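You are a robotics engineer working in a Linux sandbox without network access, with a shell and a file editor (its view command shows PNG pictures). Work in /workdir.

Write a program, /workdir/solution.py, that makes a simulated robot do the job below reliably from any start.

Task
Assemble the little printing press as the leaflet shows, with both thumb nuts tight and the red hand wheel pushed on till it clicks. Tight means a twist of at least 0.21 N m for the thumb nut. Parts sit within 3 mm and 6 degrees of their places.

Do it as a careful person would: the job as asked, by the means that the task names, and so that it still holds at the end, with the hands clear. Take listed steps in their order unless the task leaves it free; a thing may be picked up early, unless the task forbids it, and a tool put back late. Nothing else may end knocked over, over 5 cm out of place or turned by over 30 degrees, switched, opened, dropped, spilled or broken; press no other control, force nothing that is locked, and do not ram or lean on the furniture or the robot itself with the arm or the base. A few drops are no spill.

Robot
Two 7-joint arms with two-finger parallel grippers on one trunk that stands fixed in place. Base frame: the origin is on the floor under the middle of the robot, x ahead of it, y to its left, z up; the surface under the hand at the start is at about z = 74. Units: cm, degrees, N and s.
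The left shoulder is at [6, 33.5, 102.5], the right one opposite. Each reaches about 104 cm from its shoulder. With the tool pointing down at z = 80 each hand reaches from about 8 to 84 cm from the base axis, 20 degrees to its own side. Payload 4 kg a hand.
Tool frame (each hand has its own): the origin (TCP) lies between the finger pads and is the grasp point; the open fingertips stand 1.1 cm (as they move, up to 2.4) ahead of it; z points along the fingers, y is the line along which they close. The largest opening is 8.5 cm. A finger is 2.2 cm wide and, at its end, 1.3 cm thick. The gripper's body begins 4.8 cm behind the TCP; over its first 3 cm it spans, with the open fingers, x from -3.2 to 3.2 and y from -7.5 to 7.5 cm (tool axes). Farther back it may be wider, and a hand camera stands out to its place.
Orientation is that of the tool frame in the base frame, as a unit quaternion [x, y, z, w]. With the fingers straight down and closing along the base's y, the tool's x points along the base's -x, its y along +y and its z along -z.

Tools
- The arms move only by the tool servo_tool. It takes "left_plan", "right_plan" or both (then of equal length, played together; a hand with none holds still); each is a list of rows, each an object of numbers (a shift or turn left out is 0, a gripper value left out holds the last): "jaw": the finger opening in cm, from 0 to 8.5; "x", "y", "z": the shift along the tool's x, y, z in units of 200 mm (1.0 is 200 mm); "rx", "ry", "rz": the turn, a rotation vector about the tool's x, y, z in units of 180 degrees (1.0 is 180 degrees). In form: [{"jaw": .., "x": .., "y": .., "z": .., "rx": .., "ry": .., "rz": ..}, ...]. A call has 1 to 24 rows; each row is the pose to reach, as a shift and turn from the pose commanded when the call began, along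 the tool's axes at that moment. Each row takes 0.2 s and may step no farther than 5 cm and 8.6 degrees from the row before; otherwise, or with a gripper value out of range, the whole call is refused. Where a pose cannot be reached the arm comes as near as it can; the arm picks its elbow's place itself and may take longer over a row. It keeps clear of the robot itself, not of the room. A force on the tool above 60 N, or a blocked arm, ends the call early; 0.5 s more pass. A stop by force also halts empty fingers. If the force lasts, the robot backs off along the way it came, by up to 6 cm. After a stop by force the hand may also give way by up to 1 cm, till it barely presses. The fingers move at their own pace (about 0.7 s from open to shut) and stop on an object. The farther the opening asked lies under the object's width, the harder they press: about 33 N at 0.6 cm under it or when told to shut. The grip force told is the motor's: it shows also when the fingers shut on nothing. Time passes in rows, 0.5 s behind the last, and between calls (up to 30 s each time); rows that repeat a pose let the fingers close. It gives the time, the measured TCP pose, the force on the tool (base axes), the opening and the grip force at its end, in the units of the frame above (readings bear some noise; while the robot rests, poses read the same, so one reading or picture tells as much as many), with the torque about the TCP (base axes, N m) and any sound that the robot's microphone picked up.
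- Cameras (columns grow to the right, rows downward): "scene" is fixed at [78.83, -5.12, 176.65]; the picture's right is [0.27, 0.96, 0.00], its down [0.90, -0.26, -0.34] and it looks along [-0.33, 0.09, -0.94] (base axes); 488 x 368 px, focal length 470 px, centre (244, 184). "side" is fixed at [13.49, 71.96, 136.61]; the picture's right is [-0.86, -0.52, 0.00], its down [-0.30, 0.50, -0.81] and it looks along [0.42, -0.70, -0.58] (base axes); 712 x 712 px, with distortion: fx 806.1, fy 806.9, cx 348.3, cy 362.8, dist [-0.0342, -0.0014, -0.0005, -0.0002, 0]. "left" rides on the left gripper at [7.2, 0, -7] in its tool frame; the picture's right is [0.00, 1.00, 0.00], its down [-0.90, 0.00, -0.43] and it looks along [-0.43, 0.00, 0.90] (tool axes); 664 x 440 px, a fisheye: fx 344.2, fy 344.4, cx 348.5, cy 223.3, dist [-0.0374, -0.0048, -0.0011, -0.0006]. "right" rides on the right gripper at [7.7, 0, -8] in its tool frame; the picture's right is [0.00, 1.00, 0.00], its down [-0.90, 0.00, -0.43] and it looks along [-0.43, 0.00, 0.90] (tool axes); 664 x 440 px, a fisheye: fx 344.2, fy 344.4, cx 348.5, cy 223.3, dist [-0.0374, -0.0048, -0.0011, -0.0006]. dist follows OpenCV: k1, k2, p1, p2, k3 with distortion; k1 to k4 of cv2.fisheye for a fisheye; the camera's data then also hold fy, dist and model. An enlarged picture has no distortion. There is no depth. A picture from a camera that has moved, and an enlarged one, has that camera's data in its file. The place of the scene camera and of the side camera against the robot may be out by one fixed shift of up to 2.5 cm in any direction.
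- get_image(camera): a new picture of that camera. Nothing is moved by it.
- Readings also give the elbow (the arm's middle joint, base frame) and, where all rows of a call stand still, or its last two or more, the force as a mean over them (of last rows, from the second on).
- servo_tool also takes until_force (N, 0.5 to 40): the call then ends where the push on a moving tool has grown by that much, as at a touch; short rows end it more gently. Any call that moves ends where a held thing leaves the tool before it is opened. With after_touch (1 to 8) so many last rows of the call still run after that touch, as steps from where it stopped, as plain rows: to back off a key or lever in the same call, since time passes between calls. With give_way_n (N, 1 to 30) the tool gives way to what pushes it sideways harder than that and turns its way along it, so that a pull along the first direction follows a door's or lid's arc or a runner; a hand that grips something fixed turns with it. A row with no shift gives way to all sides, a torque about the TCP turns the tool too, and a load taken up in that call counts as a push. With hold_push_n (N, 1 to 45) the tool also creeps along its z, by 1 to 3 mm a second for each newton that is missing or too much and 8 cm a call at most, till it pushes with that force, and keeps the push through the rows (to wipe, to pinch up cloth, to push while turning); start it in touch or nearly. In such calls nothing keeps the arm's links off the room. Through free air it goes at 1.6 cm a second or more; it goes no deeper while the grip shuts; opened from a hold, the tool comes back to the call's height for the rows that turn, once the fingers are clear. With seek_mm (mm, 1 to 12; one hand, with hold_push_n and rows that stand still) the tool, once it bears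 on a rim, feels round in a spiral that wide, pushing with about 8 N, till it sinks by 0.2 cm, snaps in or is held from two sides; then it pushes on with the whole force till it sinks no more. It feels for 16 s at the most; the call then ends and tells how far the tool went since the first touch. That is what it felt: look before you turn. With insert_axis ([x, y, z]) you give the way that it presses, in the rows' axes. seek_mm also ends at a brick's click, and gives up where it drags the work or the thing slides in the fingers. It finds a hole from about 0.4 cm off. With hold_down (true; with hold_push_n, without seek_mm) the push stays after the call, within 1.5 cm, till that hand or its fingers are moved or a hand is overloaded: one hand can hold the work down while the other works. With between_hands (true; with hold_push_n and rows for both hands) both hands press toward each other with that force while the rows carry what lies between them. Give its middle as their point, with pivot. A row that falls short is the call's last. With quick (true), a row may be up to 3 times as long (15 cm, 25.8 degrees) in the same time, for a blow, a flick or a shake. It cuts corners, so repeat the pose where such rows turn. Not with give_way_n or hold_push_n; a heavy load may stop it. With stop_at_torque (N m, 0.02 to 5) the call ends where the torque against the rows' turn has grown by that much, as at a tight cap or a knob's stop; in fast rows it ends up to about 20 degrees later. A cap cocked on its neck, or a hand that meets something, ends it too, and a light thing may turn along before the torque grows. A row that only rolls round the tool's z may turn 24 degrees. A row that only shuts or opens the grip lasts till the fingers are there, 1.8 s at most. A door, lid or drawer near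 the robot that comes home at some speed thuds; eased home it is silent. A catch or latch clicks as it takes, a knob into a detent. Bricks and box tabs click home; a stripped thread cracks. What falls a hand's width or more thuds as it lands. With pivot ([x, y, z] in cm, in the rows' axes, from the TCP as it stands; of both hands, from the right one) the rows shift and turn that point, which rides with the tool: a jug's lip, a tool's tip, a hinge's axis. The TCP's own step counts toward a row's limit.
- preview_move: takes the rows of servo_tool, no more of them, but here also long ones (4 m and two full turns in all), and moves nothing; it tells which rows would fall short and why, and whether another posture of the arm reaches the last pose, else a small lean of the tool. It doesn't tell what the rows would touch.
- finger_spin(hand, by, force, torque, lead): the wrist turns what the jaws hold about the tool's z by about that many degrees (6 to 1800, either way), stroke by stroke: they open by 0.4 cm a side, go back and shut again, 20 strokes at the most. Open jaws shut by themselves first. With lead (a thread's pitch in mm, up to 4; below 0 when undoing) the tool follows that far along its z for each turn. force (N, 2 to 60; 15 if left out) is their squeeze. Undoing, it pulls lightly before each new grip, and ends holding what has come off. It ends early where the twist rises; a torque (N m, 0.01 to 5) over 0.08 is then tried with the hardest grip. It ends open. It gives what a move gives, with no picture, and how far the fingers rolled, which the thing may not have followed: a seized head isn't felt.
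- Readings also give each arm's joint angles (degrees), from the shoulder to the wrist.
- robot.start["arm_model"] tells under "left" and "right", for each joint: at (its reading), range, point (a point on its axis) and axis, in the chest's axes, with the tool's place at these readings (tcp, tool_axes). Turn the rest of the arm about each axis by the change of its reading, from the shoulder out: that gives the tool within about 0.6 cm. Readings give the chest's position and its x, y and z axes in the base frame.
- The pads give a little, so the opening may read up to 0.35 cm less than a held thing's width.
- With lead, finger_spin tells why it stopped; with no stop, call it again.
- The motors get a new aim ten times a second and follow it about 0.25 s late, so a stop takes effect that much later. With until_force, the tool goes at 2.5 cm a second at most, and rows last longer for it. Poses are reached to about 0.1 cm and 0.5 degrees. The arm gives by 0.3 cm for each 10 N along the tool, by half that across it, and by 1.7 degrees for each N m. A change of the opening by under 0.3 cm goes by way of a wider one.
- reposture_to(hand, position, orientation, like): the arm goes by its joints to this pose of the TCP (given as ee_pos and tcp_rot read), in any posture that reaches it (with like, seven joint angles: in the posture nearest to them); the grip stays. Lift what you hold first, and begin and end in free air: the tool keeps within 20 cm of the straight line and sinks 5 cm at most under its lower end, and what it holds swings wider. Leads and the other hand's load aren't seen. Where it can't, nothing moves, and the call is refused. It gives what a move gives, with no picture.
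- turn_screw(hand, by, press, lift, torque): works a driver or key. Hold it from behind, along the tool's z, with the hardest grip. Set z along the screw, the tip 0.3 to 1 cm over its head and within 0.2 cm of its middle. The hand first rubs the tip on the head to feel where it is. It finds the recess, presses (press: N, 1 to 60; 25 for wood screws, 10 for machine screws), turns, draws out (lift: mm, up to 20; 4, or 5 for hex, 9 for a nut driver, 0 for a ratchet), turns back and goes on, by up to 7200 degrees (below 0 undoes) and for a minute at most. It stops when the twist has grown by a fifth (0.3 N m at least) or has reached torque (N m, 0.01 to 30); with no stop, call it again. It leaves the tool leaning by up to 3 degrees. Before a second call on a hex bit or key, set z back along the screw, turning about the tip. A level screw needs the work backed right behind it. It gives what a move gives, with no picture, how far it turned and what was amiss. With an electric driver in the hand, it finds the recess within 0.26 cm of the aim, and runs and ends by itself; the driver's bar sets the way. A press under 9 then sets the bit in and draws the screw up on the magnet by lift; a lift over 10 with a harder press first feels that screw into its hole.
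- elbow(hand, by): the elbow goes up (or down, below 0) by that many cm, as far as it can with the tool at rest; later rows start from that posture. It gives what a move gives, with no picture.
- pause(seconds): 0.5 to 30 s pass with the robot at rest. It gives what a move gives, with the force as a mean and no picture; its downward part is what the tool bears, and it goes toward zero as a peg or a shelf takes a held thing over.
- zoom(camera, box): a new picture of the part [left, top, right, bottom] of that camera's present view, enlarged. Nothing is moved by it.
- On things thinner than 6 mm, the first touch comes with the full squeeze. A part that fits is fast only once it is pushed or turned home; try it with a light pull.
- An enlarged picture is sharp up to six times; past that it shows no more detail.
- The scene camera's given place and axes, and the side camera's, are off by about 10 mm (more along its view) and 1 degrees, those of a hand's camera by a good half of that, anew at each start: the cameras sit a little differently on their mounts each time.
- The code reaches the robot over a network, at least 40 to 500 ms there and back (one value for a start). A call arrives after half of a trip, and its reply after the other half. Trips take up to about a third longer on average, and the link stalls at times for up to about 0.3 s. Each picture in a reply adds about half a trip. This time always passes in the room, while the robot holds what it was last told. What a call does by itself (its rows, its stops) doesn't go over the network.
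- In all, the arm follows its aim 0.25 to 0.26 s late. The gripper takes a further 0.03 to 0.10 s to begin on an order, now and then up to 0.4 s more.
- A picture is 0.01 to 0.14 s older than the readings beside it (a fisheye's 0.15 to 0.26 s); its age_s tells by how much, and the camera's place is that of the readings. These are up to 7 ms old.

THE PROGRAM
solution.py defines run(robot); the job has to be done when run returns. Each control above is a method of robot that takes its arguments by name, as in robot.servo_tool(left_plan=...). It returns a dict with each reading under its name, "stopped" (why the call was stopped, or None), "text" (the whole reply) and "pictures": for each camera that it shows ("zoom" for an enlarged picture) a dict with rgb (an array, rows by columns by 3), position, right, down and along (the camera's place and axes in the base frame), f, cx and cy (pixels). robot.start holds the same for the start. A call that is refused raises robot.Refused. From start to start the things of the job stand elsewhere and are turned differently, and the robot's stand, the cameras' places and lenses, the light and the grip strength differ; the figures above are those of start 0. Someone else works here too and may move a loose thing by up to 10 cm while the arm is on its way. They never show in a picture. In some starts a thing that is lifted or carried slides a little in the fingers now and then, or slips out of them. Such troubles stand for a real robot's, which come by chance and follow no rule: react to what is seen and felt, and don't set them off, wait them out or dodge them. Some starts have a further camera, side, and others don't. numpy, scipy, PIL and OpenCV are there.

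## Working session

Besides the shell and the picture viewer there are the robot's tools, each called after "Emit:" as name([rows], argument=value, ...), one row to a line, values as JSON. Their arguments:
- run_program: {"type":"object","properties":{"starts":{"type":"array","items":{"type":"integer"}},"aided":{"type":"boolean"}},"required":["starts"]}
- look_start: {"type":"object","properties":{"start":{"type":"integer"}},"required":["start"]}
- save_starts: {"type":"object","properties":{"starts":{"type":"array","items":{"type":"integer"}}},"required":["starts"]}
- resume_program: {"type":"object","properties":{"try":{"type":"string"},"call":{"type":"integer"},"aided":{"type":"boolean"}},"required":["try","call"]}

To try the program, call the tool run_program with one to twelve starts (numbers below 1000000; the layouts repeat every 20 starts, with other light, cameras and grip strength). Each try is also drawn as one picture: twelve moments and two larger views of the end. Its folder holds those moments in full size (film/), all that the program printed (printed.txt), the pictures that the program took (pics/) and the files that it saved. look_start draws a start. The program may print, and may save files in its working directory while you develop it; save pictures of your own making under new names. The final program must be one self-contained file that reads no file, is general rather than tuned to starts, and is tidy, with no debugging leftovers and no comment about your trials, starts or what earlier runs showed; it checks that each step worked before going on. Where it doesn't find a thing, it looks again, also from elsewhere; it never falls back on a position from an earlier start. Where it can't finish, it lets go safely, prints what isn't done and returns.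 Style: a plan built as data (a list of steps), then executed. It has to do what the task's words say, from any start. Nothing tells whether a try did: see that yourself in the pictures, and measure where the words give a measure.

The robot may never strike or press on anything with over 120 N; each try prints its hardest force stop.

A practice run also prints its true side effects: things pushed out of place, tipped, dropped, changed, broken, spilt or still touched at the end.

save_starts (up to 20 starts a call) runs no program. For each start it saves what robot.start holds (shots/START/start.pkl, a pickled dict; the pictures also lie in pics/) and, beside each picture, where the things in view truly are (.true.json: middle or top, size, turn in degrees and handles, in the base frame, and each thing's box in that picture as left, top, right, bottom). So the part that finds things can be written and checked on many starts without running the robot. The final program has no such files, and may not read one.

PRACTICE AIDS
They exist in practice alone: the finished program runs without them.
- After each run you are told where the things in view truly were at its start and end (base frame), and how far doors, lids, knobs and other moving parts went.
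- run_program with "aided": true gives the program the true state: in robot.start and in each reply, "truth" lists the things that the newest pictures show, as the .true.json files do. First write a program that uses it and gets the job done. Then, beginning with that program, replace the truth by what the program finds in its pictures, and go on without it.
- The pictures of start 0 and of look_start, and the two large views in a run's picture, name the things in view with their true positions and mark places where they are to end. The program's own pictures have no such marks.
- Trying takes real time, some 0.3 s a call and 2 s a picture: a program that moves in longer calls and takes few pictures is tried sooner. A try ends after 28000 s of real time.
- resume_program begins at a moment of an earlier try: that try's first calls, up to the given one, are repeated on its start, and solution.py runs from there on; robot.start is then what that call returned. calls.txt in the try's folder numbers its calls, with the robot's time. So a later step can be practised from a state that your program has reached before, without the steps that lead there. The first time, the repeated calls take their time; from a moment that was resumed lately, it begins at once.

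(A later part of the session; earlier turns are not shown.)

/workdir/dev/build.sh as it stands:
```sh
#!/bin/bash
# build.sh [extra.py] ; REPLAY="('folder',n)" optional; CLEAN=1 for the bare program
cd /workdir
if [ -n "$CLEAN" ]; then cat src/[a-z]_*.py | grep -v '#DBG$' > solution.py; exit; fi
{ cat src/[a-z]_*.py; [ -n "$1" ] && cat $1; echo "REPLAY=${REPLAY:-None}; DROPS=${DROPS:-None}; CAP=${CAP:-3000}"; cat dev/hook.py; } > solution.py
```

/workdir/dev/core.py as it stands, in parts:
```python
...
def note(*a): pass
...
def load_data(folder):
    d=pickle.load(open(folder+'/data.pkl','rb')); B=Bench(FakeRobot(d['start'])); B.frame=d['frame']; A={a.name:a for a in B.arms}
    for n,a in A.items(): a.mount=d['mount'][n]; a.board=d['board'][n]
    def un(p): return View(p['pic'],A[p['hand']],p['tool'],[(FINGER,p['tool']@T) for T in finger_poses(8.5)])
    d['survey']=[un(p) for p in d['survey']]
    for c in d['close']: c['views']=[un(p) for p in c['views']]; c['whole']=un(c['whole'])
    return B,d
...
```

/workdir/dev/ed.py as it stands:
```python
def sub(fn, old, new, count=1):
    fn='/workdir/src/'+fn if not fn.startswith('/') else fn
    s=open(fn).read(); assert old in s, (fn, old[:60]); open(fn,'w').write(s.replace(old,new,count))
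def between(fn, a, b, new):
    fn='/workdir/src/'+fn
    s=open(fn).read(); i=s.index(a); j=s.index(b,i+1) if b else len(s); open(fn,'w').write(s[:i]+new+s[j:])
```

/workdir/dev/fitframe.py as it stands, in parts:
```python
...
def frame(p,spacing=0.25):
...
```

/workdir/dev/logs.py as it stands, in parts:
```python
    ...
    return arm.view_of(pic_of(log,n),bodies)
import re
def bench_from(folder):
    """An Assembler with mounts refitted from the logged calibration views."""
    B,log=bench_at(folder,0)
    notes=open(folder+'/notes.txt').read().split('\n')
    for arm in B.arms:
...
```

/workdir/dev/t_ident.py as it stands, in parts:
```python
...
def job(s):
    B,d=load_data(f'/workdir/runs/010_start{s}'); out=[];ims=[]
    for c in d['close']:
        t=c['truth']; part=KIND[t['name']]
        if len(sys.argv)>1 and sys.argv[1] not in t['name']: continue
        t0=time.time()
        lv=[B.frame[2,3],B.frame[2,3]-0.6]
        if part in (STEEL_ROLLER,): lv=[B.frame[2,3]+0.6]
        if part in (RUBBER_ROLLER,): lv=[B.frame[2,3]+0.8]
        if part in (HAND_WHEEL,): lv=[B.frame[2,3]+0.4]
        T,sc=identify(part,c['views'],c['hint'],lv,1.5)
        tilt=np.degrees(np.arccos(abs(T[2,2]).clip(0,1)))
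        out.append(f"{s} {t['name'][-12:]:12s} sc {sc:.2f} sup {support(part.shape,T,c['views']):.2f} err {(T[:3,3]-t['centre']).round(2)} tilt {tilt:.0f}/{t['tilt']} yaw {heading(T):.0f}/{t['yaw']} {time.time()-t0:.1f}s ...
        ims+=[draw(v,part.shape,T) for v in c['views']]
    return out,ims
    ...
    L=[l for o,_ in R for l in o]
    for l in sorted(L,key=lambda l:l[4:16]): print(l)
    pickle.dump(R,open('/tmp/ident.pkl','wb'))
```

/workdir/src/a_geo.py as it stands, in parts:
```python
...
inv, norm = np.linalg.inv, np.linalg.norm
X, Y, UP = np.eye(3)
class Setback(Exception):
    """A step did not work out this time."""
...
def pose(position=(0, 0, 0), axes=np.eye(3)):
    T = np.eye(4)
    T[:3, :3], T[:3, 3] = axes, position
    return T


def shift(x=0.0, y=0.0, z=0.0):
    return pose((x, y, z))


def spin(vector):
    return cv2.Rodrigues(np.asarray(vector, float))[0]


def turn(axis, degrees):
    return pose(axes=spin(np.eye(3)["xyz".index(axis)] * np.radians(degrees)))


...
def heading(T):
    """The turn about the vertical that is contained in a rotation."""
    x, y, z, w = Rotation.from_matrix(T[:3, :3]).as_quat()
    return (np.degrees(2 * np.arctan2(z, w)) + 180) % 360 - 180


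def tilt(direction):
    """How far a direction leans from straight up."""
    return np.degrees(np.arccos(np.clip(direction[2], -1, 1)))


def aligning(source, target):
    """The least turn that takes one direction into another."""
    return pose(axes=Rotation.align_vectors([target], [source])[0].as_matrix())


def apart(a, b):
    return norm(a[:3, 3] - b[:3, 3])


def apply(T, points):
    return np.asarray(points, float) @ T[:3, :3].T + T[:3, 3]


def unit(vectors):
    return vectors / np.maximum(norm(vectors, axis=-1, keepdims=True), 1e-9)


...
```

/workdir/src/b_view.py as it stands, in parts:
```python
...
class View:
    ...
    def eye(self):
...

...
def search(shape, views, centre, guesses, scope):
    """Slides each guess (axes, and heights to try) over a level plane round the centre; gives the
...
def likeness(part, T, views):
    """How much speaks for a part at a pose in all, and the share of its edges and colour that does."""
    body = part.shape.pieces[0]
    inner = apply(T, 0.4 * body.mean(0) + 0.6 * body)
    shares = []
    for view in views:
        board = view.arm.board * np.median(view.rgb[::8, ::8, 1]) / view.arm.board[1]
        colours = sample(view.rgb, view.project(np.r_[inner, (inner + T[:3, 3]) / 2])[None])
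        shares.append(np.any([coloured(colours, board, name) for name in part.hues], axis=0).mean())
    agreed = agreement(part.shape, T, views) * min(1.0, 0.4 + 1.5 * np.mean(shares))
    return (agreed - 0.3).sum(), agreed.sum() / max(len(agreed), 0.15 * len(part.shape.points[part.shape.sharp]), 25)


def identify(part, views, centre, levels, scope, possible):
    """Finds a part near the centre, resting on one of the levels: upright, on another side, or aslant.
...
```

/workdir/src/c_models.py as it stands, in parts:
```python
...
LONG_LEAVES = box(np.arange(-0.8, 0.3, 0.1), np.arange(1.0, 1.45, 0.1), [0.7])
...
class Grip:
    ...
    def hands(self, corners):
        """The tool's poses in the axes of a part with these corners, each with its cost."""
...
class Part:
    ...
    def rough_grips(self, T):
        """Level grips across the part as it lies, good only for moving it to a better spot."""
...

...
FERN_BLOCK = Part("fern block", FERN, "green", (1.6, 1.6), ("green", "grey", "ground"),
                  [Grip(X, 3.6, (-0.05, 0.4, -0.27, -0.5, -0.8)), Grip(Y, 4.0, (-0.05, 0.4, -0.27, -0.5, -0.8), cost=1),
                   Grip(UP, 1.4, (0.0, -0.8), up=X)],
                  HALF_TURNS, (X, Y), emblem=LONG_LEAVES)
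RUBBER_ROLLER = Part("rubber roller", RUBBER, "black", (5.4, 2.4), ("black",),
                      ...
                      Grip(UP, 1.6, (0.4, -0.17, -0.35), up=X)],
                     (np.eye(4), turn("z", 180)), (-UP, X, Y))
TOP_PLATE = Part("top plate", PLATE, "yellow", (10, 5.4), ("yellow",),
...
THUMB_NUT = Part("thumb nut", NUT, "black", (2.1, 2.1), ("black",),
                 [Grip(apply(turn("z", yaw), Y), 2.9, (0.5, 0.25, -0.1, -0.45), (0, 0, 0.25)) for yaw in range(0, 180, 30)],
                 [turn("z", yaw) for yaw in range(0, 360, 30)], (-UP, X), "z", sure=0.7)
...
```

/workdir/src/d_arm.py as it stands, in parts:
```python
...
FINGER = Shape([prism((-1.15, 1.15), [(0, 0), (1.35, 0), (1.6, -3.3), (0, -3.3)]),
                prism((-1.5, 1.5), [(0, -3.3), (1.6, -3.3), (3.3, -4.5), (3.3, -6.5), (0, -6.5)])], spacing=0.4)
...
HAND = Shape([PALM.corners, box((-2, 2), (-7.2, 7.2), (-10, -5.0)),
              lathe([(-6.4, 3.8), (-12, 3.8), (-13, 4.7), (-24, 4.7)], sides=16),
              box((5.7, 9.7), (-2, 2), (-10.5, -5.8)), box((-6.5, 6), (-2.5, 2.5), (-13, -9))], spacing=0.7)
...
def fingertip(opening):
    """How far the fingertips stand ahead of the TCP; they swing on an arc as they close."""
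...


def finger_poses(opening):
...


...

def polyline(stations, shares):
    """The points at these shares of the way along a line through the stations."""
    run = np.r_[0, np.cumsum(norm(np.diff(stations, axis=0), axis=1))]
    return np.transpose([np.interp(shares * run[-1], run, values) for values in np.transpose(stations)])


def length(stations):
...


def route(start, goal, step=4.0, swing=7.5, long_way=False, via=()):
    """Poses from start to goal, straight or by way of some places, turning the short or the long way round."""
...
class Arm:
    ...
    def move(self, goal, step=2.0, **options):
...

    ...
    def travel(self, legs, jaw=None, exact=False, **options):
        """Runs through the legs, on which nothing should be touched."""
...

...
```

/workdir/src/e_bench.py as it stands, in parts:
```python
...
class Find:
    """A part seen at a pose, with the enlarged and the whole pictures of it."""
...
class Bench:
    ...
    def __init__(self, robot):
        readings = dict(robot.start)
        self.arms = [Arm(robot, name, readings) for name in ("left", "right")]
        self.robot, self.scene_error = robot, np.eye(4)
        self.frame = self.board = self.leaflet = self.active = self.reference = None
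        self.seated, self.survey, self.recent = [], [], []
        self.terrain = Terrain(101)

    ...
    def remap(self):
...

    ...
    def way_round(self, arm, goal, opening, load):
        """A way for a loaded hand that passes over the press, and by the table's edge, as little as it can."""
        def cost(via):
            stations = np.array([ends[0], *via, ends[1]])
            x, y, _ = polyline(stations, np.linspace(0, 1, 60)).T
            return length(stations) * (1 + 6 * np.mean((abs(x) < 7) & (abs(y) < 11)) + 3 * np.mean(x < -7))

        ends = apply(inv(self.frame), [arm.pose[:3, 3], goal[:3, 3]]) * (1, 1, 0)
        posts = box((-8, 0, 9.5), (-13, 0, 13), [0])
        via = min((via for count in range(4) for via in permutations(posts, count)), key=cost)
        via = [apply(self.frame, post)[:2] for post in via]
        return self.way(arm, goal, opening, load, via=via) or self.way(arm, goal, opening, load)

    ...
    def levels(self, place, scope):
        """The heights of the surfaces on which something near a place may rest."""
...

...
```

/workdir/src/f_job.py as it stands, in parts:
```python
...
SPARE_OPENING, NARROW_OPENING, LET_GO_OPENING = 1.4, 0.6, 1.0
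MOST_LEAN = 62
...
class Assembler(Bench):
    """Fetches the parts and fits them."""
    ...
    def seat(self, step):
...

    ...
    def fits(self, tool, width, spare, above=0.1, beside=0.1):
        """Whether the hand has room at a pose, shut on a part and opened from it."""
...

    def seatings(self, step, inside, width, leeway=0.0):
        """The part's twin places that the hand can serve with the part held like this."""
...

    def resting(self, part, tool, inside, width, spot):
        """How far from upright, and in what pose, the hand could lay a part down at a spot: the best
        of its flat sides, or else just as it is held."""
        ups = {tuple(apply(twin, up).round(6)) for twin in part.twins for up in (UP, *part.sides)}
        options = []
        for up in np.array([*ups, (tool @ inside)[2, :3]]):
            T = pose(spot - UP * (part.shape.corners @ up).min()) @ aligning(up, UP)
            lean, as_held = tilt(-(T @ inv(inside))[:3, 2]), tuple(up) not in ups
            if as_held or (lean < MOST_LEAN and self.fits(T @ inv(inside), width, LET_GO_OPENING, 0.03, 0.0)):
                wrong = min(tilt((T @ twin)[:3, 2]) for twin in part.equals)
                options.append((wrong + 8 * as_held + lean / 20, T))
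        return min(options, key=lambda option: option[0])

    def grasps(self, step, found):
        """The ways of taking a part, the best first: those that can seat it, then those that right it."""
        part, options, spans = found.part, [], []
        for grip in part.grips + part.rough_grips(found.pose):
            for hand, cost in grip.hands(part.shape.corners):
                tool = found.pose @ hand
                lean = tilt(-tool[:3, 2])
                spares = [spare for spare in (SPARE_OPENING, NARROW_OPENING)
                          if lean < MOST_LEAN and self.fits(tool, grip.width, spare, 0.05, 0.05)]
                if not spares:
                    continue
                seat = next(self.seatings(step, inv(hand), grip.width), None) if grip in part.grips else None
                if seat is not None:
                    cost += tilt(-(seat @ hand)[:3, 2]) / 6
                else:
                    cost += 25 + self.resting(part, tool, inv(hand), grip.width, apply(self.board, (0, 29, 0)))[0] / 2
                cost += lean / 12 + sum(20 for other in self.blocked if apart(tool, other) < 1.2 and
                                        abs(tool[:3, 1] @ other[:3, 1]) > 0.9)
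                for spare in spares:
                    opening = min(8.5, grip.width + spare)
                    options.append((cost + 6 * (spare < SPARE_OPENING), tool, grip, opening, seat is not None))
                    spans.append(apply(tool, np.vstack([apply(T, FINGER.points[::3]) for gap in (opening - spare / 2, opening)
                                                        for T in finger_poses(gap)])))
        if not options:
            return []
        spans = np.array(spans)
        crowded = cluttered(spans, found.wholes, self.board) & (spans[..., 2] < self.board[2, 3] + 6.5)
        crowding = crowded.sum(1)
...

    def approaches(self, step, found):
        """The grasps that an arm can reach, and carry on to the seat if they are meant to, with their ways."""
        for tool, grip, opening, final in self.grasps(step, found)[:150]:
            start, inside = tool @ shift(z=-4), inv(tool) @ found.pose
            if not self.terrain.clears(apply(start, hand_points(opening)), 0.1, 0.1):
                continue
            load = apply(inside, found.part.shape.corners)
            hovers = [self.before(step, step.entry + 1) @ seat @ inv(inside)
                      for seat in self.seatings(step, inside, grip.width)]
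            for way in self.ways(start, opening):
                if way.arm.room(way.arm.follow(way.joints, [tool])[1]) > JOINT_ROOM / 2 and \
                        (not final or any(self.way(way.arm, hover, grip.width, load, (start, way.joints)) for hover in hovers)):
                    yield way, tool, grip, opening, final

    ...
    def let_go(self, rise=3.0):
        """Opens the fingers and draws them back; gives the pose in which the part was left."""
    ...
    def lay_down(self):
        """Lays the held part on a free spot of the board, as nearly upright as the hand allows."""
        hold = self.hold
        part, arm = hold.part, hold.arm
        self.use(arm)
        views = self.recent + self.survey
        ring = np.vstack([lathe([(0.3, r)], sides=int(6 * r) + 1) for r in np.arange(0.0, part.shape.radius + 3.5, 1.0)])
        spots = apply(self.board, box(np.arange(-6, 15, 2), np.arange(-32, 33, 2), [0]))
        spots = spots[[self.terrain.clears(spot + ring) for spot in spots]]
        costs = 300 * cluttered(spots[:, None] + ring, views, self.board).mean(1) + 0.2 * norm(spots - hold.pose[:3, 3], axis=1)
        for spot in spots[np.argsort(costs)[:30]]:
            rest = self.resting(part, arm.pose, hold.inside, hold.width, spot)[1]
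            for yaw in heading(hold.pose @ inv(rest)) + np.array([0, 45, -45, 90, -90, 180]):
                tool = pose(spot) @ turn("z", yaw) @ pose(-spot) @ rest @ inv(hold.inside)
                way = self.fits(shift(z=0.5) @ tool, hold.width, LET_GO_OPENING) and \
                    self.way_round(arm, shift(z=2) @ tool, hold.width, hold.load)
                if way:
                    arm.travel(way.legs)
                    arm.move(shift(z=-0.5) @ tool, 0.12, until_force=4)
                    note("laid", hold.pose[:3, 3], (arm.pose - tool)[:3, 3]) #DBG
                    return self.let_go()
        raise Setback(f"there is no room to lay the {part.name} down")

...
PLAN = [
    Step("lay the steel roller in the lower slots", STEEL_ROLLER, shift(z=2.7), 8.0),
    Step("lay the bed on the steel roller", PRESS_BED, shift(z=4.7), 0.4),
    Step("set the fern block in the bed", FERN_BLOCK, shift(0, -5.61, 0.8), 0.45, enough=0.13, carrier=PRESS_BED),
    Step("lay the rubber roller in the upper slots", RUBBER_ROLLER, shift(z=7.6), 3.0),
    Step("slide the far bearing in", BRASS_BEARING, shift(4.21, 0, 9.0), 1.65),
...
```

```bash
cd /workdir; sed -i 's/0.15 \* len(part.shape.points\[part.shape.sharp\]), 25)/0.3 * part.shape.sharp.sum())/' src/b_view.py
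python - <<'E'
s=open('/workdir/dev/t_ident.py').read()
s=s.replace("out=[];ims=[]","out=[];ims=[]; B.board=B.frame").replace("lv,1.5)","lv,1.5,B.possible)")
s=s.replace("for l in sorted(L,key=lambda l:l[4:16]): print(l)","""import re
    for l in sorted(L,key=lambda l:l[4:16]):
        e=np.array(re.search(r'err \\[(.*?)\\]',l)[1].split(),float)
        if float(l.split('sc ')[1][:4])<0.66 or abs(e).max()>0.2 or 'tilt 0/' not in l and 'tilt 1/' not in l and 'tilt 2/' not in l: print(l)
    print(len(L))""").replace("np.arccos(abs(T[2,2]).clip(0,1))","np.arccos(T[2,2].clip(-1,1))")
open('/workdir/dev/t_ident.py','w').write(s)
E
time python dev/t_ident.py
cat > dev/t_flip.py <<'E'
exec(open('/workdir/dev/core.py').read())
import time
B,d=load_data('runs/010_start100')
A=Assembler.__new__(Assembler); A.__dict__.update(B.__dict__); A.board=A.frame; A.blocked=[]; A.hold=None; A.leaflet=A.frame@shift(21.4,0,-.6)
def cluttered(p,v,f): return np.zeros(p.shape[:2],bool)
for step in PLAN:
    A.remap(); part=step.part
    ups=[UP,*part.sides]+([-UP] if part is FERN_BLOCK else [])
    if 'near' not in step.words:
      for up in ups:
        T=pose(apply(A.board,(6,28,-(part.shape.corners@up).min())))@turn('z',20)@aligning(up,UP); chain=[]
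        for k in range(4):
            t=time.time(); g=A.grasps(step,Find(part,T,[],[]))
            if not g: chain.append('NONE'); break
            tool,grip,op,final=g[0]; ins=inv(tool)@T
            if final: chain.append(f'seat lean {tilt(-tool[:3,2]):.0f}/{tilt(-(next(A.seatings(step,ins,grip.width))@inv(ins))[:3,2]):.0f} w{grip.width:.1f} d{-(ins[2,3]-fingertip(grip.width)):.2f} {time.time()-t:.0f}s'); break
            w,T=A.resting(part,tool,ins,grip.width,apply(A.board,(6,28,0)))
            chain.append(f'lay {tilt(-tool[:3,2]):.0f}/{tilt(-(T@inv(ins))[:3,2]):.0f} w{grip.width:.1f} d{-(ins[2,3]-fingertip(grip.width)):.2f} ->{tilt(T[:3,2]):.0f} {time.time()-t:.0f}s')
        print(part.name,up,' | '.join(chain))
    A.seated.append((part,inv(A.frame)@A.seat(step)))
E
python dev/t_flip.py
```

```text
102 inting block sc 0.74 sup 0.74 err [-0.    0.02 -0.14] tilt 3/0 yaw 33/-57.0 1.3s
105 inting block sc 0.72 sup 0.72 err [ 0.01 -0.07  0.01] tilt 4/0 yaw -20/-110.0 1.4s
101 press bed    sc 0.82 sup 0.82 err [-0.06  0.01  0.09] tilt 3/3 yaw -171/98.0 1.4s
108 rass bearing sc 0.87 sup 0.87 err [ 0.02 -0.02  0.11] tilt 40/39 yaw 173/-97.0 16.1s
109 rass bearing sc 0.61 sup 0.61 err [0.39 0.23 0.12] tilt 97/34 yaw 30/-62.0 3.2s
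100 thumb nut    sc 0.85 sup 0.85 err [ 0.02  0.04 -0.06] tilt 3/3 yaw 6/-129.0 1.0s
100 thumb nut    sc 0.83 sup 0.83 err [-0.06 -0.02 -0.02] tilt 5/4 yaw -2/-16.0 1.3s
103 thumb nut    sc 0.82 sup 0.82 err [0.02 0.02 0.06] tilt 3/0 yaw 24/-171.0 0.8s
108 thumb nut    sc 0.85 sup 0.85 err [-0.06 -0.03 -0.05] tilt 37/38 yaw -165/5.0 1.0s
112 thumb nut    sc 0.81 sup 0.81 err [-0.04 -0.   -0.03] tilt 41/40 yaw -110/150.0 4.9s
116 thumb nut    sc 0.84 sup 0.84 err [ 0.02 -0.02 -0.03] tilt 26/26 yaw 31/-102.0 1.0s
103 top plate    sc 0.59 sup 0.59 err [ 0.   -0.03  0.11] tilt 0/0 yaw -125/145.0 2.5s
100 ubber roller sc 0.82 sup 0.82 err [ 1.16 -0.03 -0.05] tilt 0/90 yaw 0/-90.0 1.7s
101 ubber roller sc 0.82 sup 0.83 err [ 1.17 -0.05 -0.  ] tilt 0/90 yaw 0/-90.0 1.8s
102 ubber roller sc 0.79 sup 0.79 err [ 1.19 -0.05  0.03] tilt 0/90 yaw 0/-90.0 1.9s
103 ubber roller sc 0.72 sup 0.72 err [ 1.21 -0.03  0.11] tilt 0/90 yaw 0/-90.0 1.7s
104 ubber roller sc 0.83 sup 0.82 err [ 1.27 -0.03  0.05] tilt 0/90 yaw 0/-90.0 1.9s
105 ubber roller sc 0.79 sup 0.79 err [ 1.16 -0.09  0.04] tilt 0/90 yaw -0/-90.0 1.9s
108 ubber roller sc 0.71 sup 0.71 err [ 1.23 -0.04  0.11] tilt 0/90 yaw -0/-90.0 1.8s
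109 ubber roller sc 0.75 sup 0.75 err [1.22 0.   0.12] tilt 0/90 yaw 0/-90.0 1.9s
112 ubber roller sc 0.72 sup 0.72 err [ 1.17 -0.01  0.09] tilt 0/90 yaw 0/-90.0 1.9s
116 ubber roller sc 0.82 sup 0.81 err [ 1.19 -0.08  0.09] tilt 0/90 yaw 0/-90.0 1.8s
100
steel roller [0. 0. 1.] seat lean 0/0 w2.8 d0.80 2s
press bed [0. 0. 1.] seat lean 0/0 w5.6 d0.05 0s
press bed [-0. -0. -1.] lay 0/0 w5.6 d0.30 ->180 0s | lay 0/0 w5.6 d0.30 ->180 1s | lay 0/0 w5.6 d0.30 ->180 1s | lay 0/0 w5.6 d0.30 ->180 1s
press bed [1. 0. 0.] lay 0/0 w2.6 d0.40 ->90 1s | lay 0/0 w1.1 d0.40 ->90 0s | lay 0/0 w1.1 d0.40 ->90 0s | lay 0/0 w1.1 d0.40 ->90 0s
press bed [-1. -0. -0.] lay 0/0 w2.6 d0.40 ->90 1s | lay 0/0 w1.1 d0.40 ->90 0s | lay 0/0 w1.1 d0.40 ->90 0s | lay 0/0 w1.1 d0.40 ->90 0s
fern block [0. 0. 1.] seat lean 0/0 w3.6 d-0.05 3s
fern block [1. 0. 0.] lay 60/30 w4.0 d-0.05 ->0 4s | seat lean 0/0 w3.6 d-0.05 3s
fern block [0. 1. 0.] lay 60/30 w3.6 d-0.05 ->0 4s | seat lean 0/0 w3.6 d-0.05 3s
fern block [-0. -0. -1.] lay 30/60 w3.6 d-0.05 ->90 3s | lay 60/30 w3.6 d-0.05 ->0 3s | seat lean 0/0 w3.6 d-0.05 3s
rubber roller [0. 0. 1.] seat lean 0/0 w2.8 d0.80 1s
bearing [0. 0. 1.] seat lean 0/0 w2.1 d-0.17 4s
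bearing [-0. -0. -1.] lay 30/60 w2.1 d-0.17 ->90 4s | seat lean 60/30 w2.1 d-0.35 4s
bearing [1. 0. 0.] lay 45/45 w2.0 d-0.17 ->0 5s | seat lean 0/0 w2.1 d-0.17 3s
bearing [0. 1. 0.] seat lean 60/30 w2.1 d-0.35 4s
top plate [0. 0. 1.] seat lean 0/0 w5.8 d0.25 0s
top plate [0. 1. 0.] lay 0/0 w1.9 d0.40 ->90 1s | lay 0/0 w1.0 d0.40 ->90 0s | lay 0/0 w1.0 d0.40 ->90 0s | lay 0/0 w1.0 d0.40 ->90 0s
thumb nut [0. 0. 1.] seat lean 0/0 w2.9 d0.25 5s
thumb nut [-0. -0. -1.] lay 30/60 w2.9 d0.12 ->90 6s | seat lean 60/30 w2.9 d0.28 9s
thumb nut [1. 0. 0.] seat lean 60/30 w2.9 d0.28 10s
hand wheel [0. 0. 1.] seat lean 0/0 w5.8 d0.75 3s
hand wheel [1. 0. 0.] lay 30/60 w5.8 d0.58 ->0 4s | seat lean 0/0 w5.8 d0.75 3s
hand wheel [-1. -0. -0.] seat lean 60/30 w5.8 d0.30 3s
real	1m33.467s
user	2m39.369s
sys	0m3.278s
```

```bash
cd /workdir; cat > /tmp/e3.py <<'E'
exec(open('/workdir/dev/ed.py').read())
sub('c_models.py','''(np.eye(4), turn("z", 180)), (-UP, X, Y))''','''(np.eye(4), turn("z", 180)), (-UP, X, Y), sure=0.72)''')
sub('c_models.py','''HALF_TURNS, (X, Y), emblem=LONG_LEAVES)''','''HALF_TURNS, (X, Y), emblem=LONG_LEAVES, sure=0.68)''')
sub('f_job.py','''            self.survey, self.recent = [], []
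''','')
between('f_job.py','    def resting','    def approaches','''    def resting(self, part, tool, inside, width, spot):
        """How far from upright, and in what pose, the hand could lay a part down at a spot: on the best
        of its flat sides, tipped so that it falls upright, or else just as it is held."""
        held = (tool @ inside)[2, :3]
        upright = max((twin[:3, 2] for twin in part.equals), key=lambda up: up @ held)
        tipped = spin(np.radians(40) * unit(np.cross(held, upright))) @ held
        flats = {tuple(apply(twin, up).round(6)) for twin in part.twins for up in (UP, *part.sides)}
        options = []
        for up, cost in [*((np.array(up), 0) for up in flats), (tipped, 25), (held, 8)]:
            T = pose(spot - UP * (part.shape.corners @ up).min()) @ aligning(up, UP)
            lean = tilt(-(T @ inv(inside))[:3, 2])
            if up is held or (lean < MOST_LEAN and self.fits(T @ inv(inside), width, LET_GO_OPENING, 0.03, 0.0)):
                wrong = min(tilt((T @ twin)[:3, 2]) for twin in part.equals)
                options.append((wrong + cost + lean / 20, T))
        return min(options, key=lambda option: option[0])

    def crowding(self, tools, openings, views):
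        """For each pose of the open hand, a cost for how much of it may strike loose things."""
        points = np.array([apply(tool, sparse_hand_points(opening)) for tool, opening in zip(tools, openings)])
        count = (cluttered(points, views, self.board) & (points[..., 2] < self.board[2, 3] + 6.5)).sum(1)
        return 0.5 * count + 3 * np.maximum(count - 5, 0)

    def grasps(self, step, found):
        """The ways of taking a part, the best first: those that can seat it, then those that right it."""
        part, options = found.part, []
        for grip in part.grips + part.rough_grips(found.pose):
            for hand, cost in grip.hands(part.shape.corners):
                tool = found.pose @ hand
                lean = tilt(-tool[:3, 2])
                spares = [spare for spare in (SPARE_OPENING, NARROW_OPENING)
                          if lean < MOST_LEAN and self.fits(tool, grip.width, spare, 0.05, 0.05)]
                if not spares:
                    continue
                seat = next(self.seatings(step, inv(hand), grip.width), None) if grip in part.grips else None
                if seat is not None:
                    cost += tilt(-(seat @ hand)[:3, 2]) / 6
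                else:
                    cost += 25 + self.resting(part, tool, inv(hand), grip.width, apply(self.board, (0, 29, 0)))[0] / 2
                cost += lean / 12 + sum(20 for other in self.blocked if apart(tool, other) < 1.2 and
                                        abs(tool[:3, 1] @ other[:3, 1]) > 0.9)
                options += [(cost + 6 * (spare < SPARE_OPENING), tool, min(8.5, grip.width + spare), grip, seat is not None)
                            for spare in spares]
        if not options:
            return []
        costs, tools, openings, *_ = zip(*options)
        crowding = self.crowding(tools, openings, found.wholes) #DBG
        note("grasps", len(options), np.sort(costs + crowding)[:8], crowding[np.argsort(costs + crowding)[:8]]) #DBG
        return [options[k][1:] for k in np.argsort(costs + self.crowding(tools, openings, found.wholes))]

''')
sub('f_job.py','for tool, grip, opening, final in self.grasps','for tool, opening, grip, final in self.grasps')
between('f_job.py','        for spot in spots[np.argsort(costs)[:30]]:','        raise Setback(f"there is no room','''        options = []
        for k in np.argsort(costs)[:30]:
            rest = pose(-spots[k]) @ self.resting(part, arm.pose, hold.inside, hold.width, spots[k])[1]
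            for swing in range(-135, 181, 45):
                tool = pose(spots[k]) @ turn("z", heading(hold.pose @ inv(rest)) + swing) @ rest @ inv(hold.inside)
                options.append((costs[k] + abs(swing) / 45, tool))
        costs, tools = zip(*options)
        for k in np.argsort(costs + self.crowding(tools, [min(8.5, hold.width + LET_GO_OPENING)] * len(tools), views)):
            way = self.fits(shift(z=0.5) @ tools[k], hold.width, LET_GO_OPENING) and \\
                self.way_round(arm, shift(z=2) @ tools[k], hold.width, hold.load)
            if way:
                arm.travel(way.legs[:2])
                arm.travel([route(arm.pose, shift(z=2) @ tools[k], 0.5)], until_force=8)
                arm.move(shift(z=-0.5) @ tools[k], 0.12, until_force=4)
                note("laid", hold.pose[:3, 3], tilt(hold.pose[:3, 2]), (arm.pose - tools[k])[:3, 3], tilt(-arm.pose[:3, 2])) #DBG
                return self.let_go()
''')
sub('d_arm.py','''def polyline''','''def sparse_hand_points(opening):
    """Fewer points of the hand, with the fingers open and a little less so."""
    fingers = [apply(T, FINGER.points[::3]) for gap in (opening - 0.6, opening) for T in finger_poses(gap)]
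    return np.vstack([HAND.points[::10], *fingers])


def polyline''')
sub('e_bench.py','''        ends = apply(inv(self.frame), [arm.pose''','''        direct = self.way(arm, goal, opening, load)
        if not direct:
            return None
        ends = apply(inv(self.frame), [arm.pose''')
sub('e_bench.py','via=via) or self.way(arm, goal, opening, load)','via=via) or direct')
E
python /tmp/e3.py; sed -i 's/tool,grip,op,final=g/tool,op,grip,final=g/' dev/t_flip.py; python dev/t_flip.py | grep -E 'bed|plate|nut|wheel'; python - <<'E'
exec(open('/workdir/dev/core.py').read())
import time
B,d=load_data('runs/010_start100')
A=Assembler.__new__(Assembler); A.__dict__.update(B.__dict__); A.board=A.frame; A.blocked=[]; A.hold=None; A.leaflet=A.frame@shift(21.4,0,-.6); A.remap()
print(len(sparse_hand_points(4.0)))
class F:
    def __init__(s,p): s.pose=A.frame@shift(*p)
A.way=lambda arm,goal,o,l,via=(): [(np.array(v)-A.frame[:2,3]).round(1).tolist() for v in via] or 'direct'
for a,b in [((5,30),(0,-5.6)),((-8,15),(0,-5.6)),((12,-25),(-4.2,0)),((-8,25),(4.2,0)),((-2,17),(0,0)),((-6.5,-25),(-10,0)),((10,30),(0,5.8)),((15,-30),(0,0)),((0,-2),(12,20))]:
    t=time.time(); print(a,b,A.way_round(F(a),F(b).pose,1,1),round(time.time()-t,2))
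c=[c for c in d['close'] if 'nut' in c['truth']['name']][0]
T,sc=identify(THUMB_NUT,c['views'],c['hint'],A.levels(c['hint'],1.8),1.8,A.possible); c['whole'].blockers+=A.press
t=time.time(); print(len(A.grasps(PLAN[7],Find(THUMB_NUT,T,c['views'],[c['whole']]*2))),time.time()-t)
E
```

```text
press bed [0. 0. 1.] seat lean 0/0 w5.6 d0.05 0s
press bed [-0. -0. -1.] lay 0/0 w5.6 d0.30 ->180 0s | lay 0/0 w5.6 d0.30 ->180 0s | lay 0/0 w5.6 d0.30 ->180 0s | lay 0/0 w5.6 d0.30 ->180 0s
press bed [1. 0. 0.] lay 0/40 w2.6 d0.40 ->50 1s | lay 0/0 w4.4 d0.40 ->50 0s | lay 0/0 w4.4 d0.40 ->50 0s | lay 0/0 w4.4 d0.40 ->50 0s
press bed [-1. -0. -0.] lay 0/40 w2.6 d0.40 ->50 1s | lay 0/0 w4.4 d0.40 ->50 0s | lay 0/0 w4.4 d0.40 ->50 0s | lay 0/0 w4.4 d0.40 ->50 0s
top plate [0. 0. 1.] seat lean 0/0 w5.8 d0.25 0s
top plate [0. 1. 0.] lay 0/40 w1.9 d0.40 ->50 1s | lay 0/0 w4.5 d0.40 ->50 0s | lay 0/0 w4.5 d0.40 ->50 0s | lay 0/0 w4.5 d0.40 ->50 0s
thumb nut [0. 0. 1.] seat lean 0/0 w2.9 d0.25 5s
thumb nut [-0. -0. -1.] lay 30/60 w2.9 d0.12 ->90 5s | seat lean 60/30 w2.9 d0.28 8s
thumb nut [1. 0. 0.] seat lean 60/30 w2.9 d0.28 7s
hand wheel [0. 0. 1.] seat lean 0/0 w5.8 d0.75 3s
hand wheel [1. 0. 0.] lay 30/60 w5.8 d0.58 ->0 4s | seat lean 0/0 w5.8 d0.75 4s
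hand wheel [-1. -0. -0.] seat lean 60/30 w5.8 d0.30 5s
259
(5, 30) (0, -5.6) [[9.5, 0.0]] 0.13
(-8, 15) (0, -5.6) [[9.4, 13.0], [9.5, 0.0]] 0.13
(12, -25) (-4.2, 0) [[0.1, -13.0]] 0.13
(-8, 25) (4.2, 0) [[9.4, 13.0], [9.5, 0.0]] 0.13
(-2, 17) (0, 0) [[9.4, 13.0], [9.5, 0.0]] 0.12
(-6.5, -25) (-10, 0) [[0.1, -13.0], [-7.9, -13.0]] 0.12
(10, 30) (0, 5.8) [[-0.1, 13.0]] 0.12
(15, -30) (0, 0) [[9.5, 0.0]] 0.12
(0, -2) (12, 20) [[9.5, 0.0]] 0.13
464 7.778564214706421
```

```bash
cd /workdir; python - <<'E'
exec(open('/workdir/dev/ed.py').read())
sub('e_bench.py','''            return length(stations) * (1 + 6 * np.mean((abs(x) < 7) & (abs(y) < 11)) + 3 * np.mean(x < -7))
''','''            over = (abs(x) < 7) & (abs(y) < 11)
            return length(stations) * np.mean(1 + 8 * over + 6 * (over & (abs(y) < 4.5)) + 2 * (x < -9))
''')
E
DROPS="{'fern block':0.9,'bearing':0.55,'thumb nut':0.55,'hand wheel':0.7,'top plate':0.4,'rubber roller':0.4,'steel roller':0.3,'press bed':0.3}" CAP=3300 dev/build.sh; python -c "import solution"; rm -f notes.txt
```

```text
(no output)
```

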